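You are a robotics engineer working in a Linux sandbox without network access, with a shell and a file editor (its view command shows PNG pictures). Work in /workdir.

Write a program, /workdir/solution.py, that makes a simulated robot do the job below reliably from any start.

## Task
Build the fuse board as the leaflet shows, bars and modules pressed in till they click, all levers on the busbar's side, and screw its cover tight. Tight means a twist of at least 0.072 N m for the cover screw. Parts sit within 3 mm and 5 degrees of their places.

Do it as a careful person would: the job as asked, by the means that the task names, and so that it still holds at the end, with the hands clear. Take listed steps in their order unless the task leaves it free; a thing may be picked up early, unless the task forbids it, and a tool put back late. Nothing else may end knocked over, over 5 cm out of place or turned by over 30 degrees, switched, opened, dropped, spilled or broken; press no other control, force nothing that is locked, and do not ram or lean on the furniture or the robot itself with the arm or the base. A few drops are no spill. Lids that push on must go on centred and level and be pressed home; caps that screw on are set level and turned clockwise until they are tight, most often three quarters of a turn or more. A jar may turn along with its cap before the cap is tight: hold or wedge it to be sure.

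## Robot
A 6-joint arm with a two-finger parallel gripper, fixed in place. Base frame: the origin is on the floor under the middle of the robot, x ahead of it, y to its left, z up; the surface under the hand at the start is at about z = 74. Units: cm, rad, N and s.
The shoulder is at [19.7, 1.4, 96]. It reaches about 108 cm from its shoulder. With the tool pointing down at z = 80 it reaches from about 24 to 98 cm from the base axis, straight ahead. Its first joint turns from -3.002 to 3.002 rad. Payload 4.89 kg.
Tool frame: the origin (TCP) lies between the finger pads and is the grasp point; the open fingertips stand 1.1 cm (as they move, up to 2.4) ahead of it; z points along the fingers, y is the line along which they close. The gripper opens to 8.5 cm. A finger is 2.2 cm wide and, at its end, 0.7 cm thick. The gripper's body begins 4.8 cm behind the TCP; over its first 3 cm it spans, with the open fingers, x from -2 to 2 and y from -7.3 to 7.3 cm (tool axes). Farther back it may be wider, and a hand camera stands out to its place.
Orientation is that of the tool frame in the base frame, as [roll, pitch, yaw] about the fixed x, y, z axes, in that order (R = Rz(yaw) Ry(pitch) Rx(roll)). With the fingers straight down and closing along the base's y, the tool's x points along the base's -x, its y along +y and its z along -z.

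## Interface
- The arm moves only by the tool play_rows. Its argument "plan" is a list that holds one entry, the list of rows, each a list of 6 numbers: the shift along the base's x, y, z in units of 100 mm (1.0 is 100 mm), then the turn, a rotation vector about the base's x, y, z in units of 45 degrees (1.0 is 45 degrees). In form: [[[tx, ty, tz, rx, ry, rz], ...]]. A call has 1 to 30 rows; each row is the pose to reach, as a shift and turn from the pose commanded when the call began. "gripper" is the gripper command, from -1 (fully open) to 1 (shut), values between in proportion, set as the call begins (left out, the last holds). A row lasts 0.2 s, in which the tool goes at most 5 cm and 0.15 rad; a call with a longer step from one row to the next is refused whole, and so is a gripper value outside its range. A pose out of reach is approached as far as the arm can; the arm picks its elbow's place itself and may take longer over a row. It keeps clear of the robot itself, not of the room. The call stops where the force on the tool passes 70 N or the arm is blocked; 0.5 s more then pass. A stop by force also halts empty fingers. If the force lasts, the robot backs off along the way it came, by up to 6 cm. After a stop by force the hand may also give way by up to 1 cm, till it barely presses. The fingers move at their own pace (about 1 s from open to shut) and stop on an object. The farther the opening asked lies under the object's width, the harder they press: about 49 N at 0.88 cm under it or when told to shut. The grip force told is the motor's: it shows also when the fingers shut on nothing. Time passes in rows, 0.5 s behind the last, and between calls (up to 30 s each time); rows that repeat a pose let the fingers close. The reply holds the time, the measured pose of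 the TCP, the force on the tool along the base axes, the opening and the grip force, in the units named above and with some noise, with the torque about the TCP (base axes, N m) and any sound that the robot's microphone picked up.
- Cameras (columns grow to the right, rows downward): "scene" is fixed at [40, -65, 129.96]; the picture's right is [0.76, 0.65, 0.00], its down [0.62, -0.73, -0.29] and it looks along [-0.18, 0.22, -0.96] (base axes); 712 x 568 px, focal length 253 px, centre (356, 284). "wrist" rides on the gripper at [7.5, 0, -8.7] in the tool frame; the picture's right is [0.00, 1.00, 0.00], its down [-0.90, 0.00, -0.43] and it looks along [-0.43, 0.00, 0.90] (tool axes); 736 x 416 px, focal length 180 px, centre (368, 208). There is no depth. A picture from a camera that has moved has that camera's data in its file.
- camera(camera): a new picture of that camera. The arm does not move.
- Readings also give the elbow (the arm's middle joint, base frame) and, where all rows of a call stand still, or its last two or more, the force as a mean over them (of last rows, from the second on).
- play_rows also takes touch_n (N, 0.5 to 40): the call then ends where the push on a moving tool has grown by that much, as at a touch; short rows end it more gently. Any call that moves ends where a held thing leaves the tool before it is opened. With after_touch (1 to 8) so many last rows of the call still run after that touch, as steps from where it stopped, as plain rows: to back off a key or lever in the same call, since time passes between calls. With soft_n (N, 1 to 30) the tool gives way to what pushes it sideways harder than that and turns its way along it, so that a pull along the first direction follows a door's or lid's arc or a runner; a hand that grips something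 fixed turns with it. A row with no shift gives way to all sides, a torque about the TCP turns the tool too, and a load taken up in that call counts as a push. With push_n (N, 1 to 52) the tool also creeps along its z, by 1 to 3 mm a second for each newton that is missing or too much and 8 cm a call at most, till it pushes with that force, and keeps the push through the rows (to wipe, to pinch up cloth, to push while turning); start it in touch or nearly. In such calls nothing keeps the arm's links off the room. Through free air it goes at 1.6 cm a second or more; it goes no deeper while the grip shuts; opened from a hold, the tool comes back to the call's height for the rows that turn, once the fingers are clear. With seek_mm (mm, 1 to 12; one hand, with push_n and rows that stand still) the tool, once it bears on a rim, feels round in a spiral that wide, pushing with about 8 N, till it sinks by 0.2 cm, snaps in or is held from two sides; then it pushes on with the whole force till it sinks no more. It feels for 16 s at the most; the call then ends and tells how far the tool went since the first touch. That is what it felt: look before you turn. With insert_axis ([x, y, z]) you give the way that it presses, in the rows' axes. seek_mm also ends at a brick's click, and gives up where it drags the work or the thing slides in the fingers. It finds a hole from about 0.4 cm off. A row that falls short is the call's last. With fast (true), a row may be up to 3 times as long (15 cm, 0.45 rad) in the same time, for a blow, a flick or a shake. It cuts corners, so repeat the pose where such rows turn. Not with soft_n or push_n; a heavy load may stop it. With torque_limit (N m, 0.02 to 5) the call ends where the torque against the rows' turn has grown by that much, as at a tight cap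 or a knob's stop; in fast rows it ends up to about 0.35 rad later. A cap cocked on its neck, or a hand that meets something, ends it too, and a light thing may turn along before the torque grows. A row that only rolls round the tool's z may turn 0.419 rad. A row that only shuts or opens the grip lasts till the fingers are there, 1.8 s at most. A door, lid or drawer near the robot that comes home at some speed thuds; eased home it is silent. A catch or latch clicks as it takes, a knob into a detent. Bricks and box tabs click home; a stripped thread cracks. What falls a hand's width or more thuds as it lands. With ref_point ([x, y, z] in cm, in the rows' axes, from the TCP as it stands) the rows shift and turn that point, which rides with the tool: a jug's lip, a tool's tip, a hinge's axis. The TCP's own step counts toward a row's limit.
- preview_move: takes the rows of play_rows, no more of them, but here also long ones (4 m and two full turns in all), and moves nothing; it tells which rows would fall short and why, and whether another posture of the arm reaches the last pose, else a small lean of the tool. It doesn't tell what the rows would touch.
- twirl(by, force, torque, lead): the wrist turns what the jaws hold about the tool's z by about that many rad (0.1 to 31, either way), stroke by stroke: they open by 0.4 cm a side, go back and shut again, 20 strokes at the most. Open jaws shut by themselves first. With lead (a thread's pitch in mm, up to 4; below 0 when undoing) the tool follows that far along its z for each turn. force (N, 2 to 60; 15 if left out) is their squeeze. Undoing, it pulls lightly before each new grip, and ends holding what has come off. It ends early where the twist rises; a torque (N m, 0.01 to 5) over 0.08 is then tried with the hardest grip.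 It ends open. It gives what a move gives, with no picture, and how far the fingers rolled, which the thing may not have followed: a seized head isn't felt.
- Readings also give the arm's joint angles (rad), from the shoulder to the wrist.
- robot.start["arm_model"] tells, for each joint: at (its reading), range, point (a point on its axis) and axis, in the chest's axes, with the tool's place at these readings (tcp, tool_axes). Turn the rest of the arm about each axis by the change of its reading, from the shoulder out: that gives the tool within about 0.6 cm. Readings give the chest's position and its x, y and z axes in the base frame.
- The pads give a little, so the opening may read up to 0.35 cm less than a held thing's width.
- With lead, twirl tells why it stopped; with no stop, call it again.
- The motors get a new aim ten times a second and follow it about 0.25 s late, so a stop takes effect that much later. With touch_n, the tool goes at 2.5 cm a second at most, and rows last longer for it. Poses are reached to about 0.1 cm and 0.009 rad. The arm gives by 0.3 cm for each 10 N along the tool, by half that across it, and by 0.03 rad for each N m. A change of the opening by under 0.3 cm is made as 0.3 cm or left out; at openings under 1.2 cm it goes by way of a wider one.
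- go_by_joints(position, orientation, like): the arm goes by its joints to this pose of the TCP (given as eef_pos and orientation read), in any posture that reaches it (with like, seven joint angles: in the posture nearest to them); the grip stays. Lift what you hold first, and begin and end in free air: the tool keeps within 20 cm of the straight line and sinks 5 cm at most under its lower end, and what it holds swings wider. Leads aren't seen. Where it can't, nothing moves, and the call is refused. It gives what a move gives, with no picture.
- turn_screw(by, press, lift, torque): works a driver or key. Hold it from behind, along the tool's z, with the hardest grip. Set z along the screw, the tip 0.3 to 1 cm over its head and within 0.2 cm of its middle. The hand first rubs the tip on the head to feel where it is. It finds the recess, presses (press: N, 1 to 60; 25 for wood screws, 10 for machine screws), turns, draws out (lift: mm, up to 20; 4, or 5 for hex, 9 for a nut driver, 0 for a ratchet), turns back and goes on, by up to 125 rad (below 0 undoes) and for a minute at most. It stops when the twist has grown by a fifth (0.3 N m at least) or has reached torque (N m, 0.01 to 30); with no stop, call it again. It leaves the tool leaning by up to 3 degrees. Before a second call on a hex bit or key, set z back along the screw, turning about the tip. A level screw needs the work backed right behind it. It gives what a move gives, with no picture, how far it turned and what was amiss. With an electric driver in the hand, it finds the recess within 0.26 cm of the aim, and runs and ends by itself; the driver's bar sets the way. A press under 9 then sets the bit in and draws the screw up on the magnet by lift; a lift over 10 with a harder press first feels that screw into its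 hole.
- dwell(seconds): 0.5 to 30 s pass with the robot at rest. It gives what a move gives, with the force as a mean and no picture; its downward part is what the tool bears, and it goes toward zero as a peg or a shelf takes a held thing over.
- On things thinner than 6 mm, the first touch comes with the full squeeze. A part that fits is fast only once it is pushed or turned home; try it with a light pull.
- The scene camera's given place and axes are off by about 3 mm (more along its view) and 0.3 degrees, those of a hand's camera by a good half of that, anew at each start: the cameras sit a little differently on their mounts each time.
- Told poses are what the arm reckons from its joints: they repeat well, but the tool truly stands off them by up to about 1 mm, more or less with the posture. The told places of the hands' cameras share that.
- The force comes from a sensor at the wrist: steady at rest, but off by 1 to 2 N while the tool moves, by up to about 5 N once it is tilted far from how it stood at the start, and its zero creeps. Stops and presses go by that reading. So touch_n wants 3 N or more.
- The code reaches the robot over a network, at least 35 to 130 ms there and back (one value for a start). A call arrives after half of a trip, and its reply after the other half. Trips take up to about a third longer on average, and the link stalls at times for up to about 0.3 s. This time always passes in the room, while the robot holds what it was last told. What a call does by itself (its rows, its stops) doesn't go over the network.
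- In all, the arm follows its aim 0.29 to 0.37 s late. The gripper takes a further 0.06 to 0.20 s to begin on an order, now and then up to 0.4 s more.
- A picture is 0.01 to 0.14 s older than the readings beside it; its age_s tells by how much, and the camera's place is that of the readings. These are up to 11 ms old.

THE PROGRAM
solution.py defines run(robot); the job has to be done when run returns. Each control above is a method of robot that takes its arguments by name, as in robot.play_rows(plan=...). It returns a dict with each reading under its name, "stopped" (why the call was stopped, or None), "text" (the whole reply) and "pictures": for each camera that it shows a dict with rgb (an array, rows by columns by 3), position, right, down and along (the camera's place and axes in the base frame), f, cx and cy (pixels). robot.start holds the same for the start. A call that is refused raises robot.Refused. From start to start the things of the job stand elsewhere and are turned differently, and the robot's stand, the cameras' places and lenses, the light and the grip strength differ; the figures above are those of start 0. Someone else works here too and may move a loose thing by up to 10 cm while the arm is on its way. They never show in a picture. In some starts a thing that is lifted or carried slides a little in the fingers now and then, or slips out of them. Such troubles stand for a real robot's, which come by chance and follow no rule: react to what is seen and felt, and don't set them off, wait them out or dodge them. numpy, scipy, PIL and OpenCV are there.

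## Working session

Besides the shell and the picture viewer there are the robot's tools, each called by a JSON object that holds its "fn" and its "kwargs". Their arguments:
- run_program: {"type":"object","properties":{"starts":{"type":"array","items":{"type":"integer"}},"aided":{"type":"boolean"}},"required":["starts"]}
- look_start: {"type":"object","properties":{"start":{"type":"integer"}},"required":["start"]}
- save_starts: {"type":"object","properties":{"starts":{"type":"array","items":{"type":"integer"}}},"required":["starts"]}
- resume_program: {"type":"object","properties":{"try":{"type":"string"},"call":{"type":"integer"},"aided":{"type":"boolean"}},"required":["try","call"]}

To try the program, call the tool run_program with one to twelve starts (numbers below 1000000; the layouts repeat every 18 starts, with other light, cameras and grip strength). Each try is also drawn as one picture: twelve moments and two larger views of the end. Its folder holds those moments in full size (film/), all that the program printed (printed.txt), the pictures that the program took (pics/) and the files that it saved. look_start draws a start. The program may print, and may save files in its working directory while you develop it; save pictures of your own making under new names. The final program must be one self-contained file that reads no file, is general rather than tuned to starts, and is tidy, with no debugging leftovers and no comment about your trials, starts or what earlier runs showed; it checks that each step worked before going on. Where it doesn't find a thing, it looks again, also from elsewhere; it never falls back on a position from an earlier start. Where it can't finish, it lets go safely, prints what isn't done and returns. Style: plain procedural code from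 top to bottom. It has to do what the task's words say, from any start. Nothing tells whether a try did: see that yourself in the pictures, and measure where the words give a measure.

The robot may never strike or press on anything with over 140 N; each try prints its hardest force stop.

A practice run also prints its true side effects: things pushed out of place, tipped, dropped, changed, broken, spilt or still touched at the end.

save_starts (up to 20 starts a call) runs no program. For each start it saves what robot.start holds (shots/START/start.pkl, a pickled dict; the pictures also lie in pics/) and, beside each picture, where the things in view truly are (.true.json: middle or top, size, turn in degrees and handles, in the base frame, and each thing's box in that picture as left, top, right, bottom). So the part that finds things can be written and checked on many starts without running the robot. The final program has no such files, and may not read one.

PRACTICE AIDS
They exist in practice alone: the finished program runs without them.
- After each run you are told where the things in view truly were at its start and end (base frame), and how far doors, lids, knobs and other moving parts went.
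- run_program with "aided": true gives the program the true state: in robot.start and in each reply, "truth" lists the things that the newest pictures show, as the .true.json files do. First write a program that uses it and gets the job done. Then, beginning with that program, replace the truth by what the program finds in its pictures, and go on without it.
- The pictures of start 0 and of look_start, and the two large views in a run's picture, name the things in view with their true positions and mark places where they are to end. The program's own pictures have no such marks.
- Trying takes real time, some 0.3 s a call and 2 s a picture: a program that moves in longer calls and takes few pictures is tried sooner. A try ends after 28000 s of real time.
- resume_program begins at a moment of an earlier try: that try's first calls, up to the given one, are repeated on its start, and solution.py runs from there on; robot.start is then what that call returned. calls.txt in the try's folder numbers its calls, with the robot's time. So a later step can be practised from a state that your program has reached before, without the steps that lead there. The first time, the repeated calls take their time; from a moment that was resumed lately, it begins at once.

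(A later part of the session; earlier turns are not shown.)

```bash
cd /workdir; sed -n '/survey DONE/,$p' runs/026_start40/log.txt | grep -v " find " | head -60 | cut -c1-200; echo; sed -n '/survey DONE/,$p' runs/026_start43/log.txt | head -60 | cut -c1-200; head -3 runs/026_start40/calls.txt; tail -2 runs/026_start40/calls.txt | cut -c1-100; tail -1 runs/026_start40/log.txt
```

```text
  48  survey DONE  t 142 real 100 cpu 33
  50    confirm busbar True view 22 [ 34.15 -49.95  74.6 ] yaw -158.7 up [0. 1. 0.] err [-0.13 -0.04  0.  ] tyaw -159.0 tilt 90
  50    neighbours [0.77, 0.91, 0.73, 0.8, 0.77, 0.75, 0.76, 0.59] True
  50    plan busbar last False w 2.6 back [-0.5   0.87  0.  ] open 4.2/4.2 to [ 27.91 -49.06  81.5 ] yaw -135.0 up [-1.  0.  0.] q [-1.2  1.   1.1  1.   2.  -0.2]
  53      refit busbar True 0.89 view 23 moved [0.05 0.03] 0.1 err [-0.07 -0.01  0.  ] tyaw -159.0 tilt 90
  67    pick busbar w 2.6 grip 50.5
  70      grip [0.45, 0.51, 0.51] view 24 changed [0. 0. 0.] 0.0 err [-0.02  0.04 -0.06] tyaw 157.0 tilt 90
  75         . [ 28.55 -51.55  82.28] F [1.5 1.5 1.6] w 2.6 stopped in row 14: the force on the tool changed by as much as was asked; the commanded pose now lies on the row's line, as far along as the
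  75        touch 0.58 over aim; z 8.28 F [1.5 1.5 1.6]
  80    put done
  82    confirm busbar True view 25 [ 27.89 -49.27  81.5 ] yaw -137.4 up [-1.  0.  0.] err [-0.07 -0.05  0.  ] tyaw 45.0 tilt 90
  82    neighbours [0.88, 0.79, 0.75, 0.71, 0.79, 0.68] True
  82    plan busbar last True w 1.2 back [0. 0. 1.] open 2.8/2.1 to [ 61.84 -32.44  77.25] yaw 46.1 up [0. 0. 1.] q [-0.7  0.6  1.7  2.3  1.6 -1.5]
  85      refit busbar True 0.83 view 26 moved [-0.  0.] 1.4 err [-0.05 -0.07  0.  ] tyaw 45.0 tilt 90
 100    pick busbar w 1.2 grip 50.6
 103    grip [0.44, 0.63, 0.63] view 27 changed [-0.21  0.    0.4 ] 1.7 err [ 0.23  0.26 -0.41] tyaw 46.0 tilt 0
 103    refit case True 0.73 view 27 moved [-0.01  0.02] 0.0 err [0.04 0.01 0.  ] tyaw -134.0 tilt 0
 113         . [ 61.71 -32.59  80.87] F [ 0.4 -1.3  0. ] w 1.2 stopped in row 17: the force on the tool changed by as much as was asked; the commanded pose now lies on the row's line, as far along as 
 113        touch 0.3 over aim; z 6.87 F [ 0.4 -1.3  0. ]
 113    find_seat busbar h -0.00 off [0.07 0.03]
 127    press False z 6.60
 134         . [ 61.74 -32.49  82.47] F [0.5 0.1 0.9] w 0.0 stopped in row 14: the force on the tool changed by as much as was asked; the commanded pose now lies on the row's line, as far along as the
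 134        touch 1.39 over aim; z 8.47 F [0.5 0.1 0.9]
 149      press False z 8.48
 150    thumb False
 150  install DONE busbar t 340 real 232 cpu 36
 152    confirm neutral bar True view 28 [ 56.61 -76.73  74.6 ] yaw -55.2 up [0. 1. 0.] err [-0.07 -0.01  0.  ] tyaw -55.0 tilt 90
 152    neighbours [0.77, 0.65, 0.68, 0.71] True
 152    plan neutral bar last False w 2.4 back [-0.26  0.97  0.  ] open 4.0/4.0 to [ 72.15 -13.29  74.6 ] yaw -105.0 up [0. 1. 0.] q [-0.3  0.7  1.6  2.4  1.8  1.5]
 155      refit neutral bar True 0.74 view 29 moved [ 0.01 -0.06] 0.5 err [-0.06 -0.06  0.  ] tyaw -55.0 tilt 90
 169    pick neutral bar w 2.48 grip 50.9
 172      grip [0.44, 0.45, 0.49] view 30 changed [0. 0. 0.] 0.0 err [-0.03 -0.06  0.  ] tyaw -105.0 tilt 91
 177         . [ 71.14 -12.61  76.71] F [ 0.  -0.7  0.8] w 2.48 stopped in row 15: the force on the tool changed by as much as was asked; the commanded pose now lies on the row's line, as far along as
 177        touch 0.62 over aim; z 2.71 F [ 0.  -0.7  0.8]
 182    put done
 184    confirm neutral bar True view 31 [ 72.16 -13.34  74.6 ] yaw -104.9 up [0. 1. 0.] err [-0.   -0.03  0.  ] tyaw -105.0 tilt 90
 184    neighbours [0.27, 0.79] True
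 184    plan neutral bar last False w 8.0 back [0.   0.71 0.71] open 8.5/8.5 to [ 70.99 -12.98  74.  ] yaw -60.0 up [0. 0. 1.] q [-0.2  1.1  1.   1.4  2.1 -0.6]
 187      refit neutral bar True 0.8 view 32 moved [-0. -0.] 0.0 err [-0.01 -0.03  0.  ] tyaw -105.0 tilt 90
 201    pick neutral bar w 8.0 grip 50.1
 203      grip [0.31, 0.63, 0.6] view 33 changed [-0.12  0.    0.21] 0.1 err [-0.03  0.03 -0.1 ] tyaw -60.0 tilt 0
 205         . [ 72.03 -12.36  76.16] F [1.9 0.7 0.9] w 8.0 stopped in row 14: the force on the tool changed by as much as was asked; the commanded pose now lies on the row's line, as far along as the
 205        touch 0.58 over aim; z 2.16 F [1.9 0.7 0.9]
 210    put done
 212    confirm neutral bar False view 34 [ 70.95 -12.98  74.  ] yaw -60.0 up [0. 0. 1.] err [-0.05 -0.08  0.  ] tyaw -60.0 tilt 0
 243    confirm neutral bar False view 50 [ 70.95 -12.98  74.  ] yaw -60.0 up [0. 0. 1.] err [-0.05 -0.08  0.  ] tyaw -60.0 tilt 0
 310    confirm neutral bar False view 83 [ 70.95 -12.98  74.  ] yaw -60.0 up [0. 0. 1.] err [-0.05 -0.08  0.  ] tyaw -60.0 tilt 0
 310  install TROUBLE the neutral bar was not found
 311  recover done
 313    confirm case True view 84 [ 65.3 -38.3  74. ] yaw -133.9 up [0. 0. 1.] err [-0.  0.  0.] tyaw -134.0 tilt 0
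 315    confirm neutral bar False view 85 [ 70.95 -12.98  74.  ] yaw -60.0 up [0. 0. 1.] err [-0.05 -0.08  0.  ] tyaw -60.0 tilt 0
 346    confirm neutral bar False view 101 [ 70.95 -12.98  74.  ] yaw -60.0 up [0. 0. 1.] err [-0.05 -0.08  0.  ] tyaw -60.0 tilt 0
 413    confirm neutral bar False view 134 [ 70.95 -12.98  74.  ] yaw -60.0 up [0. 0. 1.] err [-0.05 -0.08  0.  ] tyaw -60.0 tilt 0
 413  install TROUBLE the neutral bar was not found
 414  recover done
 416    confirm case True view 135 [ 65.3  -38.32  74.  ] yaw -133.9 up [0. 0. 1.] err [ 0.   -0.02  0.  ] tyaw -134.0 tilt 0
 418    confirm neutral bar False view 136 [ 70.95 -12.98  74.  ] yaw -60.0 up [0. 0. 1.] err [-0.05 -0.08  0.  ] tyaw -60.0 tilt 0
 449    confirm neutral bar False view 152 [ 70.95 -12.98  74.  ] yaw -60.0 up [0. 0. 1.] err [-0.05 -0.08  0.  ] tyaw -60.0 tilt 0
 516    confirm neutral bar False view 185 [ 70.95 -12.98  74.  ] yaw -60.0 up [0. 0. 1.] err [-0.05 -0.08  0.  ] tyaw -60.0 tilt 0
 516  install TROUBLE the neutral bar was not found

  44  survey DONE  t 137 real 98 cpu 34
  46      find busbar [(0.84, [39.2, -23.8])]
  46    confirm busbar True view 20 [ 39.19 -23.78  74.6 ] yaw 50.4 up [0. 1. 0.] err [-0.01 -0.01  0.  ] tyaw 50.0 tilt 90
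  46    neighbours [0.73, 0.75, 0.82, 0.64] True
  46    plan busbar last False w 2.6 back [-0.5   0.87  0.  ] open 4.2/4.2 to [ 20.93 -60.07  81.5 ] yaw -135.0 up [-1.  0.  0.] q [-1.4  1.1  0.7  0.9  2.1  2.8]
  49      refit busbar True 0.78 view 21 moved [0.05 0.03] 0.3 err [0.04 0.02 0.  ] tyaw 50.0 tilt 90
  63    pick busbar w 2.61 grip 41.6
  66      grip [0.59, 0.6, 0.6] view 22 changed [0. 0. 0.] 0.0 err [ 0.01 -0.02  0.08] tyaw 63.0 tilt 90
  71         . [ 21.56 -62.59  82.28] F [-0.1  0.2  0.1] w 2.61 stopped in row 13: the force on the tool changed by as much as was asked; the commanded pose now lies on the row's line, as far along as
  71        touch 0.67 over aim; z 8.28 F [-0.1  0.2  0.1]
  76    put done
  79      find busbar [(0.77, [20.9, -60.0])]
  79    confirm busbar True view 23 [ 20.92 -60.01  81.5 ] yaw -136.8 up [-1.  0.  0.] err [-0.03  0.1   0.  ] tyaw 45.0 tilt 90
  79    neighbours [0.83, 0.81, 0.79, 0.75, 0.76, 0.87, 0.75] True
  79    plan busbar last True w 1.2 back [0. 0. 1.] open 2.8/2.1 to [ 55.19 -28.49  77.25] yaw 37.0 up [0. 0. 1.] q [-0.8  0.5  1.9  2.4  1.6 -1.4]
  82      refit busbar True 0.79 view 24 moved [0.09 0.02] 2.5 err [0.1  0.08 0.  ] tyaw 45.0 tilt 90
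  97    pick busbar w 1.2 grip 42.0
 100    grip [0.28, 0.33, 0.34] view 25 changed [0. 0. 0.] 0.0 err [0.1  0.06 0.04] tyaw 37.0 tilt 1
 100    refit case True 0.72 view 25 moved [0.   0.01] 0.0 err [-0.07  0.06  0.  ] tyaw -143.0 tilt 0
 110         . [ 55.18 -28.48  80.92] F [-0.3 -0.4 -0.2] w 1.2 stopped in row 12: the force on the tool changed by as much as was asked; the commanded pose now lies on the row's line, as far along as 
 110        touch 0.78 over aim; z 6.92 F [-0.3 -0.4 -0.2]
 115         . [ 55.16 -28.39  80.92] F [-0.8  0.4  2.5] w 1.2 stopped in row 6: the force on the tool changed by as much as was asked; the commanded pose now lies on the row's line, as far along as t
 115        touch 0.78 over aim; z 6.92 F [-0.8  0.4  2.5]
 118         . [ 55.41 -28.61  80.75] F [ 3.3 -0.4 -0.6] w 1.2 stopped in row 8: the force on the tool changed by as much as was asked; the commanded pose now lies on the row's line, as far along as t
 118        touch 0.61 over aim; z 6.75 F [ 3.3 -0.4 -0.6]
 118    find_seat busbar h 0.31 off [-0.11  0.23]
 125         . [ 55.41 -28.6   80.45] F [ 0.    4.09 26.  ] w 1.2 None ['heard: snap']
 127    press True z 6.45
 131  install DONE busbar t 301 real 202 cpu 37
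 133      find neutral bar [(0.79, [13.3, -55.7])]
 133    confirm neutral bar True view 26 [ 13.3  -55.73  74.6 ] yaw -169.8 up [0. 1. 0.] err [-0.02  0.05  0.  ] tyaw -170.0 tilt 90
 133    neighbours [0.78, 0.66, 0.72] True
 133    plan neutral bar last False w 8.0 back [0.   0.71 0.71] open 8.5/8.5 to [ 70.01 -15.99  74.  ] yaw -45.0 up [0. 0. 1.] q [-0.2  1.   1.2  1.7  2.2 -0.8]
 136      refit neutral bar True 0.94 view 27 moved [-0.01 -0.04] 0.3 err [-0.02  0.01  0.  ] tyaw -170.0 tilt 90
 150    pick neutral bar w 8.01 grip 41.0
 153      grip [0.27, 0.68, 0.5] view 28 changed [-0.04 -0.   -0.04] 0.6 err [0.06 0.03 0.18] tyaw -45.0 tilt 0
 158         . [ 70.9  -15.21  76.13] F [1.2 0.7 1.5] w 8.01 stopped in row 11: the force on the tool changed by as much as was asked; the commanded pose now lies on the row's line, as far along as th
 158        touch 0.88 over aim; z 2.13 F [1.2 0.7 1.5]
 163    put done
 165      find neutral bar []
 165    confirm neutral bar False view 29 [ 70.08 -16.01  74.  ] yaw -45.0 up [0. 0. 1.] err [-0.02 -0.01  0.  ] tyaw -46.0 tilt 0
 169    find neutral bar []
 194    find neutral bar [(0.12, [70.0, -15.9])]
 196      find neutral bar []
 196    confirm neutral bar False view 45 [ 70.08 -16.01  74.  ] yaw -45.0 up [0. 0. 1.] err [-0.02 -0.01  0.  ] tyaw -46.0 tilt 0
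 268    find neutral bar [(0.2, [70.1, -16.0])]
 270      find neutral bar []
 270    confirm neutral bar False view 81 [ 70.08 -16.01  74.  ] yaw -45.0 up [0. 0. 1.] err [-0.02 -0.01  0.  ] tyaw -46.0 tilt 0
 270  install TROUBLE the neutral bar was not found
 271  recover done
 273      find case [(0.58, [57.7, -34.9])]
 273    confirm case True view 82 [ 57.69 -34.85  74.  ] yaw -142.9 up [0. 0. 1.] err [-0.01  0.05  0.  ] tyaw -143.0 tilt 0
 275      find neutral bar []
 275    confirm neutral bar False view 83 [ 70.08 -16.01  74.  ] yaw -45.0 up [0. 0. 1.] err [-0.02 -0.01  0.  ] tyaw -46.0 tilt 0
 279    find neutral bar []
 304    find neutral bar [(0.12, [70.0, -15.9])]
 306      find neutral bar []
 306    confirm neutral bar False view 99 [ 70.08 -16.01  74.  ] yaw -45.0 up [0. 0. 1.] err [-0.02 -0.01  0.  ] tyaw -46.0 tilt 0
 379    find neutral bar [(0.2, [70.1, -16.0])]
 382      find neutral bar []
1 3.1 s play_rows
2 3.2 s camera
3 6.5 s play_rows
925 1701.7 s camera
926 1703.2 s play_rows
 927  recover done
```

```bash
cd /workdir && ls && wc -l src/*.py
```

```text
build.sh
crop.py
dev.py
exp
f1.py
f2.py
f2m.py
f3.py
f4.py
fitdev.py
lf.py
meas.py
pics
runs
shots
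solution.py
src
st1.py
st2.py
st3.py
start0
starts.txt
t1.py
t10.py
t11.py
t12.py
t13.py
t2.py
t3.py
t4.py
t5.py
t6.py
t7.py
t8.py
t9.py
v
view.py
  136 src/a_head.py
  182 src/b_arm.py
  110 src/c_parts.py
  258 src/d_vision.py
  211 src/e_world.py
  144 src/f_plan.py
  138 src/g_moves.py
  100 src/h_fit.py
   41 src/z_run.py
 1320 total
```

```bash
cd /workdir && cat src/a_head.py src/b_arm.py
```

```text
"""Builds the fuse board. Lengths are in cm; poses are 4 x 4 matrices in the base frame."""
from functools import lru_cache
from types import SimpleNamespace

import cv2
import numpy as np
from scipy.ndimage import distance_transform_edt, gaussian_filter1d
from scipy.spatial.transform import Rotation

UP = np.array([0.0, 0.0, 1.0])
AXES = np.eye(3)
NO_BOXES = np.zeros((0, 15))

arm = SimpleNamespace()
world = SimpleNamespace()


class Trouble(Exception):
    """A step did not work out."""


# ---------------------------------------------------------------- geometry

def pose(turn=AXES, place=(0, 0, 0)):
    T = np.eye(4)
    T[:3, :3], T[:3, 3] = turn, place
    return T


def shift(x=0.0, y=0.0, z=0.0):
    return pose(place=(x, y, z))


def spin(axis, degrees):
    c, s = np.cos(np.radians(degrees)), np.sin(np.radians(degrees))
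    i, j = (axis + 1) % 3, (axis + 2) % 3
    T = np.eye(4)
    T[i, i], T[i, j], T[j, i], T[j, j] = c, -s, s, c
    return T


def inverse(T):
    return pose(T[:3, :3].T, -T[:3, :3].T @ T[:3, 3])


def apply(T, points):
    return np.asarray(points, float) @ T[:3, :3].T + T[:3, 3]


def unit(v):
    return np.asarray(v, float) / np.linalg.norm(v)


def rotation_vector(R):
    return Rotation.from_matrix(R).as_rotvec()


def rotation_matrix(v):
    return Rotation.from_rotvec(v).as_matrix()


def degrees_between(A, B):
    return np.degrees(np.linalg.norm(rotation_vector(A[:3, :3] @ B[:3, :3].T)))


def distance(A, B):
    return np.linalg.norm(A[:3, 3] - B[:3, 3])


def raised(T, height):
    return shift(z=height) @ T


def swung(T, centre, degrees):
    """T turned about the upright line through the centre."""
    return pose(place=centre) @ spin(2, degrees) @ pose(place=-centre) @ T


def heading(v):
    return np.degrees(np.arctan2(v[1], v[0]))


def solids(bounds, T=np.eye(4)):
    """Boxes given by their two corners, as rows of centre, half size and axes, placed at T."""
    bounds = np.asarray(bounds, float).reshape(-1, 2, 3)
    axes = np.tile(T[:3, :3].ravel(), (len(bounds), 1))
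    return np.hstack([apply(T, bounds.mean(1)), abs(bounds[:, 1] - bounds[:, 0]) / 2, axes])


def moved(T, boxes):
    axes = T[:3, :3] @ boxes[:, 6:].reshape(-1, 3, 3)
    return np.hstack([apply(T, boxes[:, :3]), boxes[:, 3:6], axes.reshape(-1, 9)])


def extent(boxes):
    """Half size of each box along the base axes."""
    return (abs(boxes[:, 6:].reshape(-1, 3, 3)) * boxes[:, None, 3:6]).sum(2)


def corners_of(boxes):
    signs = np.indices((2, 2, 2)).reshape(3, -1).T * 2 - 1
    return boxes[:, None, :3] + signs * boxes[:, None, 3:6] @ boxes[:, 6:].reshape(-1, 3, 3).transpose(0, 2, 1)


def lowest(boxes):
    return (boxes[:, 2] - extent(boxes)[:, 2]).min()


def gap(A, B, most=3.0):
    """The least distance between two sets of boxes, by separating axes; below 0 where they overlap."""
    if not len(A) or not len(B):
        return most
    apart = abs(A[:, None, :3] - B[None, :, :3]) - extent(A)[:, None] - extent(B)[None]
    i, j = np.nonzero(apart.max(2) < most)
    if not len(i):
        return most
    a, b = A[i, 6:].reshape(-1, 3, 3), B[j, 6:].reshape(-1, 3, 3)
    ea, eb = a.transpose(0, 2, 1), b.transpose(0, 2, 1)
    axes = np.concatenate([ea, eb, np.cross(ea[:, :, None], eb[:, None]).reshape(-1, 9, 3)], 1)
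    length = np.linalg.norm(axes, axis=2)
    room = abs(axes @ (A[i, :3] - B[j, :3])[:, :, None]) - abs(axes @ a) @ A[i, 3:6, None] - abs(axes @ b) @ B[j, 3:6, None]
    room = np.where(length > 0.05, room[:, :, 0] / np.maximum(length, 0.05), -np.inf)
    return min(most, room.max(1).min())


def first_hit(starts, ways, boxes, skin=0.0):
    """For each ray, after how many lengths of its way it enters a box, and which box that is."""
    if not len(boxes):
        return np.full(len(ways), np.inf), np.zeros(len(ways), int)
    axes = boxes[:, 6:].reshape(-1, 3, 3).transpose(0, 2, 1)
    start = (axes @ np.atleast_2d(starts).T - axes @ boxes[:, :3, None]).astype(np.float32)
    pace = 1 / ((axes @ ways.T).astype(np.float32) + np.float32(1e-9))
    middle, spread = -start * pace, (boxes[:, 3:6, None] + skin).astype(np.float32) * abs(pace)
    enter, leave = (middle - spread).max(1), (middle + spread).min(1)
    enter[(enter >= leave) | (leave <= 0)] = np.inf
    return enter.min(0), enter.argmin(0)

# ---------------------------------------------------------------- the arm and its hand

UPPER_ARM, FOREARM, WRIST_SIDE, WRIST_OUT, TOOL_LENGTH = 42.5, 39.2, 13.4, 10.0, 24.2
JOINT_LOW = np.array([-1.84, -1.6, 0.22, -1.1, 0.22, -2.98])
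JOINT_HIGH = np.array([2.9, 1.9, 2.75, 4.7, 2.9, 2.98])
FLIP = np.diag([-1.0, 1.0, -1.0])
FULL_OPENING = 8.52
PAD = 1.1
SPRING = 0.03
CAMERA = np.array([7.5, 0.0, -8.7])


def joints_for(T):
    """The six joint angles that put the tool at T (one pose or many), the elbow up; the arm is straight where T is too far."""
    x, y, z = np.moveaxis(T[..., :3, 3] - TOOL_LENGTH * T[..., :3, 2] - arm.base, -1, 0)
    out = np.sqrt(np.maximum(x ** 2 + y ** 2 - WRIST_SIDE ** 2, 1.0))
    q1 = np.arctan2(y, x) - np.arctan2(WRIST_SIDE, out)
    R = np.moveaxis(T[..., :3, :3] @ FLIP, (-2, -1), (0, 1))
    ahead, aside = np.cos(q1) * R[0] + np.sin(q1) * R[1], np.cos(q1) * R[1] - np.sin(q1) * R[0]
    pitch, roll, q6 = np.arctan2(ahead[2], R[2, 2]), -np.arcsin(np.clip(aside[2], -1, 1)), -np.arctan2(aside[0], aside[1])
    out, high = out - WRIST_OUT * np.cos(pitch), z + WRIST_OUT * np.sin(pitch)
    q3 = np.arccos(np.clip((out ** 2 + high ** 2 - UPPER_ARM ** 2 - FOREARM ** 2) / (2 * UPPER_ARM * FOREARM), -1, 1))
    q2 = np.arctan2(out, high) - np.arctan2(FOREARM * np.sin(q3), UPPER_ARM + FOREARM * np.cos(q3))
    return np.stack([q1, q2, q3, q2 + q3 - pitch, np.pi / 2 - roll, q6], -1)


def links_at(q):
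    """Frames of the forearm's end, of the wrist's middle and of the tool at these joint angles."""
    d = np.degrees(q)
    forearm = (pose(place=arm.base) @ spin(2, d[0]) @ spin(1, d[1]) @ shift(z=UPPER_ARM)
               @ spin(1, d[2]) @ shift(z=FOREARM))
    wrist = forearm @ spin(1, -d[3]) @ shift(y=WRIST_SIDE)
    return forearm, wrist, wrist @ shift(x=WRIST_OUT) @ spin(0, 90 - d[4]) @ pose(FLIP) @ spin(2, d[5]) @ shift(z=TOOL_LENGTH)


def reachable(T):
    q = joints_for(T)
    return ((q > JOINT_LOW) & (q < JOINT_HIGH)).all(-1)


def strain(T):
    """Grows as the joints near their limits and as the tool leans."""
    q = joints_for(T)
    return np.exp(-3 * np.minimum(q - JOINT_LOW, JOINT_HIGH - q)).sum(-1) + 1 + T[..., 2, 2]


def fingertip(opening):
    """How far the fingertips stand ahead of the TCP."""
    return np.sqrt(5.715 ** 2 - ((opening - 1.1) / 2) ** 2) - 3.255


def pads(opening):
    y, z = opening / 2, fingertip(opening)
    return solids([[(-PAD, s * y, z - 3.75), (PAD, s * (y + 0.7), z)] for s in (-1, 1)])


@lru_cache(maxsize=200)
def hand(opening):
    """The gripper's outline in the tool frame."""
    y, z = opening / 2, fingertip(opening)
    bounds = [[(-2, -4.2, -10.3), (2, 4.2, -7)], [(-2, -2.5, -7), (2, 2.5, -4.8)],
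              [(-5.7, -1.8, -13.2), (-3, 1.8, -8.4)], [(3, -0.8, -13.6), (7.5, 0.8, -11)]]
    parts = [pads(opening), solids([(-1.75, -1.8, -3.4), (1.75, 1.8, -0.1)], pose(place=CAMERA) @ spin(1, -25.5))]
    parts += [solids([(-3.9, -1.6, -29), (3.9, 1.6, -10.2)], spin(2, a)) for a in (0, 45, 90, 135)]
    for s in (-1, 1):
        bounds += [[(-0.8, s * y, z - 3.9), (0.8, s * (y + 1.25), z - 0.6)]]
        knuckle, elbow = (y + 2.2, z - 5.0), (5.9 + 0.6 * min(opening / 4, 1), -7.0 - 0.31 * opening)
        for start, end, half_x, half in (((1.3, -7.8), (y + 0.75, z - 4.3), 2.0, 0.6), (knuckle, elbow, 1.3, 0.85),
                                         ((y + 0.8, z - 4.7), knuckle, 1.3, 0.7), ((3.1, -8.4), elbow, 1.0, 0.85)):
            way = np.subtract(end, start) * (s, 1)
            along = shift(0, s * start[0], start[1]) @ spin(0, heading(way))
            parts.append(solids([(-half_x, -half, -half), (half_x, np.linalg.norm(way) + half, half)], along))
    return np.vstack(parts + [solids(bounds)])


def arm_outline(T):
    forearm, wrist, _ = links_at(joints_for(T))
    return np.vstack([solids([(-4, -5.5, -FOREARM), (4, 7, 4)], forearm), solids([(-5.5, -7, -4), (14, 4, 4)], wrist)])


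def tool_down(place, camera_heading):
    """The tool pointing straight down, with its camera on the side given in degrees."""
    return pose(place=place) @ spin(2, camera_heading + 180) @ pose(FLIP)


def note(reply):
    arm.reply = reply
    arm.at = pose(Rotation.from_euler("xyz", reply["orientation"]).as_matrix(), reply["eef_pos"])
    arm.opening = reply["gripper_width"]
    arm.force = np.array(reply.get("mean force", reply["contact_force"]))
    arm.heard += " ".join(line for line in reply["text"].splitlines() if line.startswith("heard"))


def play(poses, **options):
    """Moves the tool through the poses, one to a row. Returns whether it got to the last one."""
    for first in range(0, len(poses), 30):
        part = poses[first:first + 30]
        rows = [np.r_[(T[:3, 3] - arm.aim[:3, 3]) / 10, rotation_vector(T[:3, :3] @ arm.aim[:3, :3].T) / (np.pi / 4)].tolist()
                for T in part]
        try:
            note(arm.robot.play_rows(plan=[rows], **options))
        except arm.robot.Refused as refusal:
            raise Trouble(f"a move was refused: {refusal}")
        if arm.reply["stopped"] or "out of reach" in arm.reply["text"]:
            arm.aim = arm.at
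            return False
        arm.aim = part[-1]
    return True


def line(A, B, step=4.0):
    way, turn = B[:3, 3] - A[:3, 3], rotation_vector(B[:3, :3] @ A[:3, :3].T)
    count = max(1, int(np.ceil(max(np.linalg.norm(way) / step, np.linalg.norm(turn) / 0.12))))
    return [pose(rotation_matrix(turn * k / count) @ A[:3, :3], A[:3, 3] + way * k / count) for k in range(1, count + 1)]


def glide(T, step=4.0):
    return play(line(arm.aim, T, step) + [T])


def settle(T):
    """Brings the tool to T in free air, and takes out what the arm falls short by."""
    for _ in range(3):
        arm.aim = arm.at
        if np.linalg.norm(arm.at[:3, 3] - T[:3, 3]) < 0.025 and degrees_between(arm.at, T) < 0.2:
            break
        glide(T, 1.0)
    arm.aim = arm.at


def feel(T, newtons=5.0, step=0.4):
    """Moves slowly to T. Returns whether the tool touched something on its way."""
    return not play(line(arm.aim, T, step), touch_n=newtons)


def set_opening(opening, rows=1):
    play([arm.aim] * rows, gripper=float(np.clip(1 - 2 * opening / FULL_OPENING, -1, 1)))


def grasping_outline():
    """The hand with what it holds, in the tool frame."""
    return np.vstack([hand(arm.opening), arm.load])


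def above(T, outline, level):
    """T raised till the outline, given in the tool frame, and the wrist are over the level."""
    return raised(T, max(0.0, level - min(lowest(moved(T, outline)), lowest(arm_outline(T)))))


def hover(T):
    """T raised till the hand and its load pass over everything."""
    return above(T, grasping_outline(), free_level())


def route(A, B):
    """Poses from A up over everything, across by the joints, and down to B."""
    outline, level = grasping_outline(), free_level()
    tall = np.vstack([NO_BOXES] + [moved(t.pose, t.kind.bulk) for t in world.things if t.kind is LEAFLET])

    def inside(T):
        for _ in range(20):
            if joints_for(T)[2] > JOINT_LOW[2] and gap(np.vstack([moved(T, outline), arm_outline(T)]), tall) >= 3:
                break
            T = shift(*1.5 * unit((arm.base - T[:3, 3]) * (1, 1, 0))) @ T
        return T

    first, last = above(A, outline, level), above(B, outline, level)
    start, end = joints_for(first), joints_for(last)
    count = int(np.ceil(abs(end - start).max() / 0.1))
    corners = [inside(above(links_at(start + (end - start) * k / count)[2], outline, level)) for k in range(1, count)]
    poses = []
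    for corner in [first, first] + corners + [last, last, B]:
        poses += line(poses[-1] if poses else A, corner)
    return poses


def travel(T):
    """Takes the tool and its load to T by way of free air."""
    if not play(route(arm.aim, T)):
        raise Trouble("the arm was stopped on its way: " + str(arm.reply["stopped"] or "out of reach"))
    arm.aim = arm.at
```

```bash
cd /workdir && cat src/c_parts.py
```

```text
# ---------------------------------------------------------------- the parts

WOOD, ORANGE, RED, YELLOW, GREEN, BLUE, PALE, DARK, STEEL, BRASS, HOLE, PLAIN, NOT_WOOD, WARMTH, UNSEEN = range(15)


def block(colour, x, y, z):
    """A coloured box. Each extent is a half size or a pair of bounds."""
    return colour, np.transpose([(-s, s) if np.isscalar(s) else sorted(s) for s in (x, y, z)])


def decal(colour, x, y, z):
    return block(colour, x, y, (z - 0.04, z + 0.002))


def around(middle, half):
    return middle - half, middle + half


def mirrored(axis, *blocks):
    return list(blocks) + [(colour, np.sort(bounds * (1 - 2 * AXES[axis]), 0)) for colour, bounds in blocks]


def edges_of(colours, bounds, spacing):
    """Points along the edges that show, and the direction of the edge at each."""
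    points, ways = [], []
    for low, high in bounds:
        for a, b, c in ((0, 1, 2), (1, 2, 0), (2, 0, 1)):
            if high[a] - low[a] < 0.25:
                continue
            count = max(1, int((high[a] - low[a]) / spacing))
            along = low[a] + (np.arange(count) + 0.5) / count * (high[a] - low[a])
            for u in (low[b], high[b]):
                for v in (low[c], high[c]):
                    on = along[:, None] * AXES[a] + u * AXES[b] + v * AXES[c]
                    probes = on[:, None, None] + 0.03 * np.array([[i * AXES[b] + j * AXES[c]] for i in (-1, 1) for j in (-1, 1)])
                    inside = ((probes > bounds[:, 0]) & (probes < bounds[:, 1])).all(3)
                    paint = np.where(inside.any(2), colours[::-1][inside[:, :, ::-1].argmax(2)], -1)
                    filled, ordered = (paint >= 0).sum(1), np.sort(paint, 1)
                    shows = (filled % 2 == 1) | ((filled == 2) & (ordered[:, 2] != ordered[:, 3]))
                    points.append(on[shows])
                    ways.append(np.tile(AXES[a], (shows.sum(), 1)))
    return np.vstack(points), np.vstack(ways)


def kind_of(name, blocks, rests, grain=0.25):
    """A kind of thing: how it looks, the room that it takes, and the ways in which it can rest on the bench."""
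    colours, bounds = np.array([b[0] for b in blocks]), np.array([b[1] for b in blocks])
    boxes, shown = solids(bounds), colours != UNSEEN
    bulk = boxes[boxes[:, 3:6].min(1) > 0.05]
    middle = (bounds.min((0, 1)) + bounds.max((0, 1))) / 2
    rests = [shift(*-apply(T, middle)[:2], T[2, 3] or -lowest(moved(T, bulk))) @ pose(T[:3, :3]) for T in rests]
    points, ways = edges_of(colours[shown], bounds[shown], 1.2 * grain)
    return SimpleNamespace(name=name, blocks=blocks, boxes=boxes[shown], colours=colours[shown], bulk=bulk, points=points, ways=ways,
                           middle=middle, radius=np.linalg.norm(bounds.max((0, 1)) - middle), rests=rests, grain=grain, grasps=[])


def module(name, half, colour):
    return kind_of(name, [block(PALE, half, 4.09, (0.48, 4.68)), block(PALE, half, 2.22, (4.68, 7.0)),
                          *mirrored(1, block(PALE, half, (1.82, 4.09), (0, 0.48))),
                          block(colour, half - 0.21, (-1.5, -0.42), (7.0, 7.75)), decal(colour, half - 0.1, (0.2, 0.9), 7.0)],
                   [UPRIGHT, spin(1, 90), spin(1, -90)])


def bar(name, colour):
    return kind_of(name, [block(colour, 4.0, 0.6, (0, 1.5)), block(BRASS, 3.7, 0.45, (1.5, 2.4))], [UPRIGHT, spin(0, 90)])


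def trough(colour, x, y, half):
    return ([block(colour, around(x, half + 0.22), around(y + s * 0.8, 0.11), (1.6, 3.7)) for s in (-1, 1)]
            + [block(colour, around(x + s * (half + 0.11), 0.11), around(y, 0.69), (1.6, 3.7)) for s in (-1, 1)]
            + [block(colour, around(x, half), around(y, 0.69), (1.6, 3.25))])


UPRIGHT = np.eye(4)
MARKS = [(GREEN, -7.2, 0.7), (GREEN, -5.4, 0.7), (BLUE, -3.6, 0.7), (BLUE, -1.8, 0.7),
         (ORANGE, 0, 0.7), (ORANGE, 1.8, 0.7), (YELLOW, 4.5, 1.6), (RED, 8.1, 1.6)]
CASE = kind_of("case", [
    block(WOOD, 15, 11.2, (0, 1.3)), block(PALE, 13, 10, (1.3, 1.6)), block(PALE, 13, (-10, -9.73), (1.6, 7.4)),
    block(PALE, 13, (9.73, 10), (1.6, 4.4)), block(PALE, 4.2, (9.73, 10), (4.4, 7.4)), block(PALE, 10, 1.7, (1.6, 3.04)),
    *mirrored(0, block(PALE, (12.73, 13), 9.73, (1.6, 7.4)), block(PALE, (7.8, 13), (9.73, 10), (4.4, 7.4)),
              block(PALE, (10, 10.57), 1.9, (1.6, 4.55)), block(UNSEEN, around(11.7, 0.5), 0.5, (1.6, 7.4))),
    *trough(GREEN, -5.6, 6.6, 4.1), *trough(BLUE, 5.6, 6.6, 4.1), *trough(PALE, -1.8, -6.6, 7.59),
    *[decal(colour, around(x, half), 1.2, 3.04) for colour, x, half in MARKS]], [UPRIGHT], 0.5)
COVER = kind_of("cover", [
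    *mirrored(1, block(PALE, 13.42, (2.42, 10.4), (0.8, 1.1)), block(PALE, 10, (2.43, 3.31), (1.1, 2.6)),
              block(PALE, 13.42, (10.15, 10.4), (0, 0.8))),
    *mirrored(0, block(PALE, (10.09, 13.42), 2.42, (0.8, 1.1)), block(PALE, (13.17, 13.42), 10.15, (0, 0.8))),
    decal(YELLOW, 10.05, (-9.32, -6.81), 1.1)], [UPRIGHT], 0.5)
BUSBAR = kind_of("busbar", [
    block(DARK, 7.5, 0.6, (0, 1.6)), block(ORANGE, 7.2, 0.25, (1.6, 1.9)), block(UNSEEN, 7.5, 0.6, (1.6, 2.6)),
    *[block(ORANGE, around(1.8 * k - 6.3, 0.27), 0.25, (1.9, 2.6)) for k in range(8)]], [UPRIGHT, spin(0, 90), spin(1, 90)])
ENTRY = kind_of("cable entry", [*mirrored(1, block(DARK, 2.3, (0.22, 0.69), (0, 3.4))), block(DARK, 1.71, 0.22, (0.4, 3.4))],
                [UPRIGHT, spin(0, 90)])
BLANK = kind_of("blanking module", [block(PALE, 0.88, 2.22, (0.48, 6.95)), *mirrored(1, block(PLAIN, 0.88, (1.82, 2.22), (0, 0.48)))],
                [UPRIGHT, spin(1, 90)])
EARTH_BAR, NEUTRAL_BAR = bar("earth bar", GREEN), bar("neutral bar", BLUE)
MAIN_SWITCH, LEAKAGE_SWITCH = module("main switch", 1.78, RED), module("earth leakage switch", 1.78, YELLOW)
ORANGE_BREAKER, BLUE_BREAKER, GREEN_BREAKER = (module(name + " lever breaker", 0.88, colour)
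                                               for name, colour in (("orange", ORANGE), ("blue", BLUE), ("green", GREEN)))
SCREW = kind_of("screw", [block(STEEL, 0.02, 0.4, 0.155), block(STEEL, 0.02, 0.2, (-1.355, -0.155)),
                          block(UNSEEN, 0.4, 0.4, 0.155), block(UNSEEN, 0.2, 0.2, (-1.355, -0.155))],
                [shift(z=0.42) @ spin(1, 80.5)], 0.15)
DRIVER = kind_of("screwdriver", [
    block(STEEL, 0.02, 0.25, (0, 10.2)), block(YELLOW, 0.02, 1.3, (10.2, 12.7)), block(DARK, 0.02, 1.55, (12.7, 19.2)),
    block(YELLOW, 0.02, 1.4, (19.2, 20.7)), block(UNSEEN, 0.25, 0.25, (0, 10.2)), block(UNSEEN, 1.6, 1.6, (10.2, 20.7))],
    [shift(z=0.535) @ spin(1, 86.9)], 0.35)
SCREW_STAND = kind_of("screw stand", [block(WOOD, 3.7, 1.7, (0, 1.2)), *mirrored(0, decal(HOLE, around(2, 0.25), 0.25, 1.2))], [UPRIGHT])
LEAFLET = kind_of("leaflet", [block(PALE, 21, (0, 33), (-0.4, 0))], [spin(0, 60)], 1.0)
```

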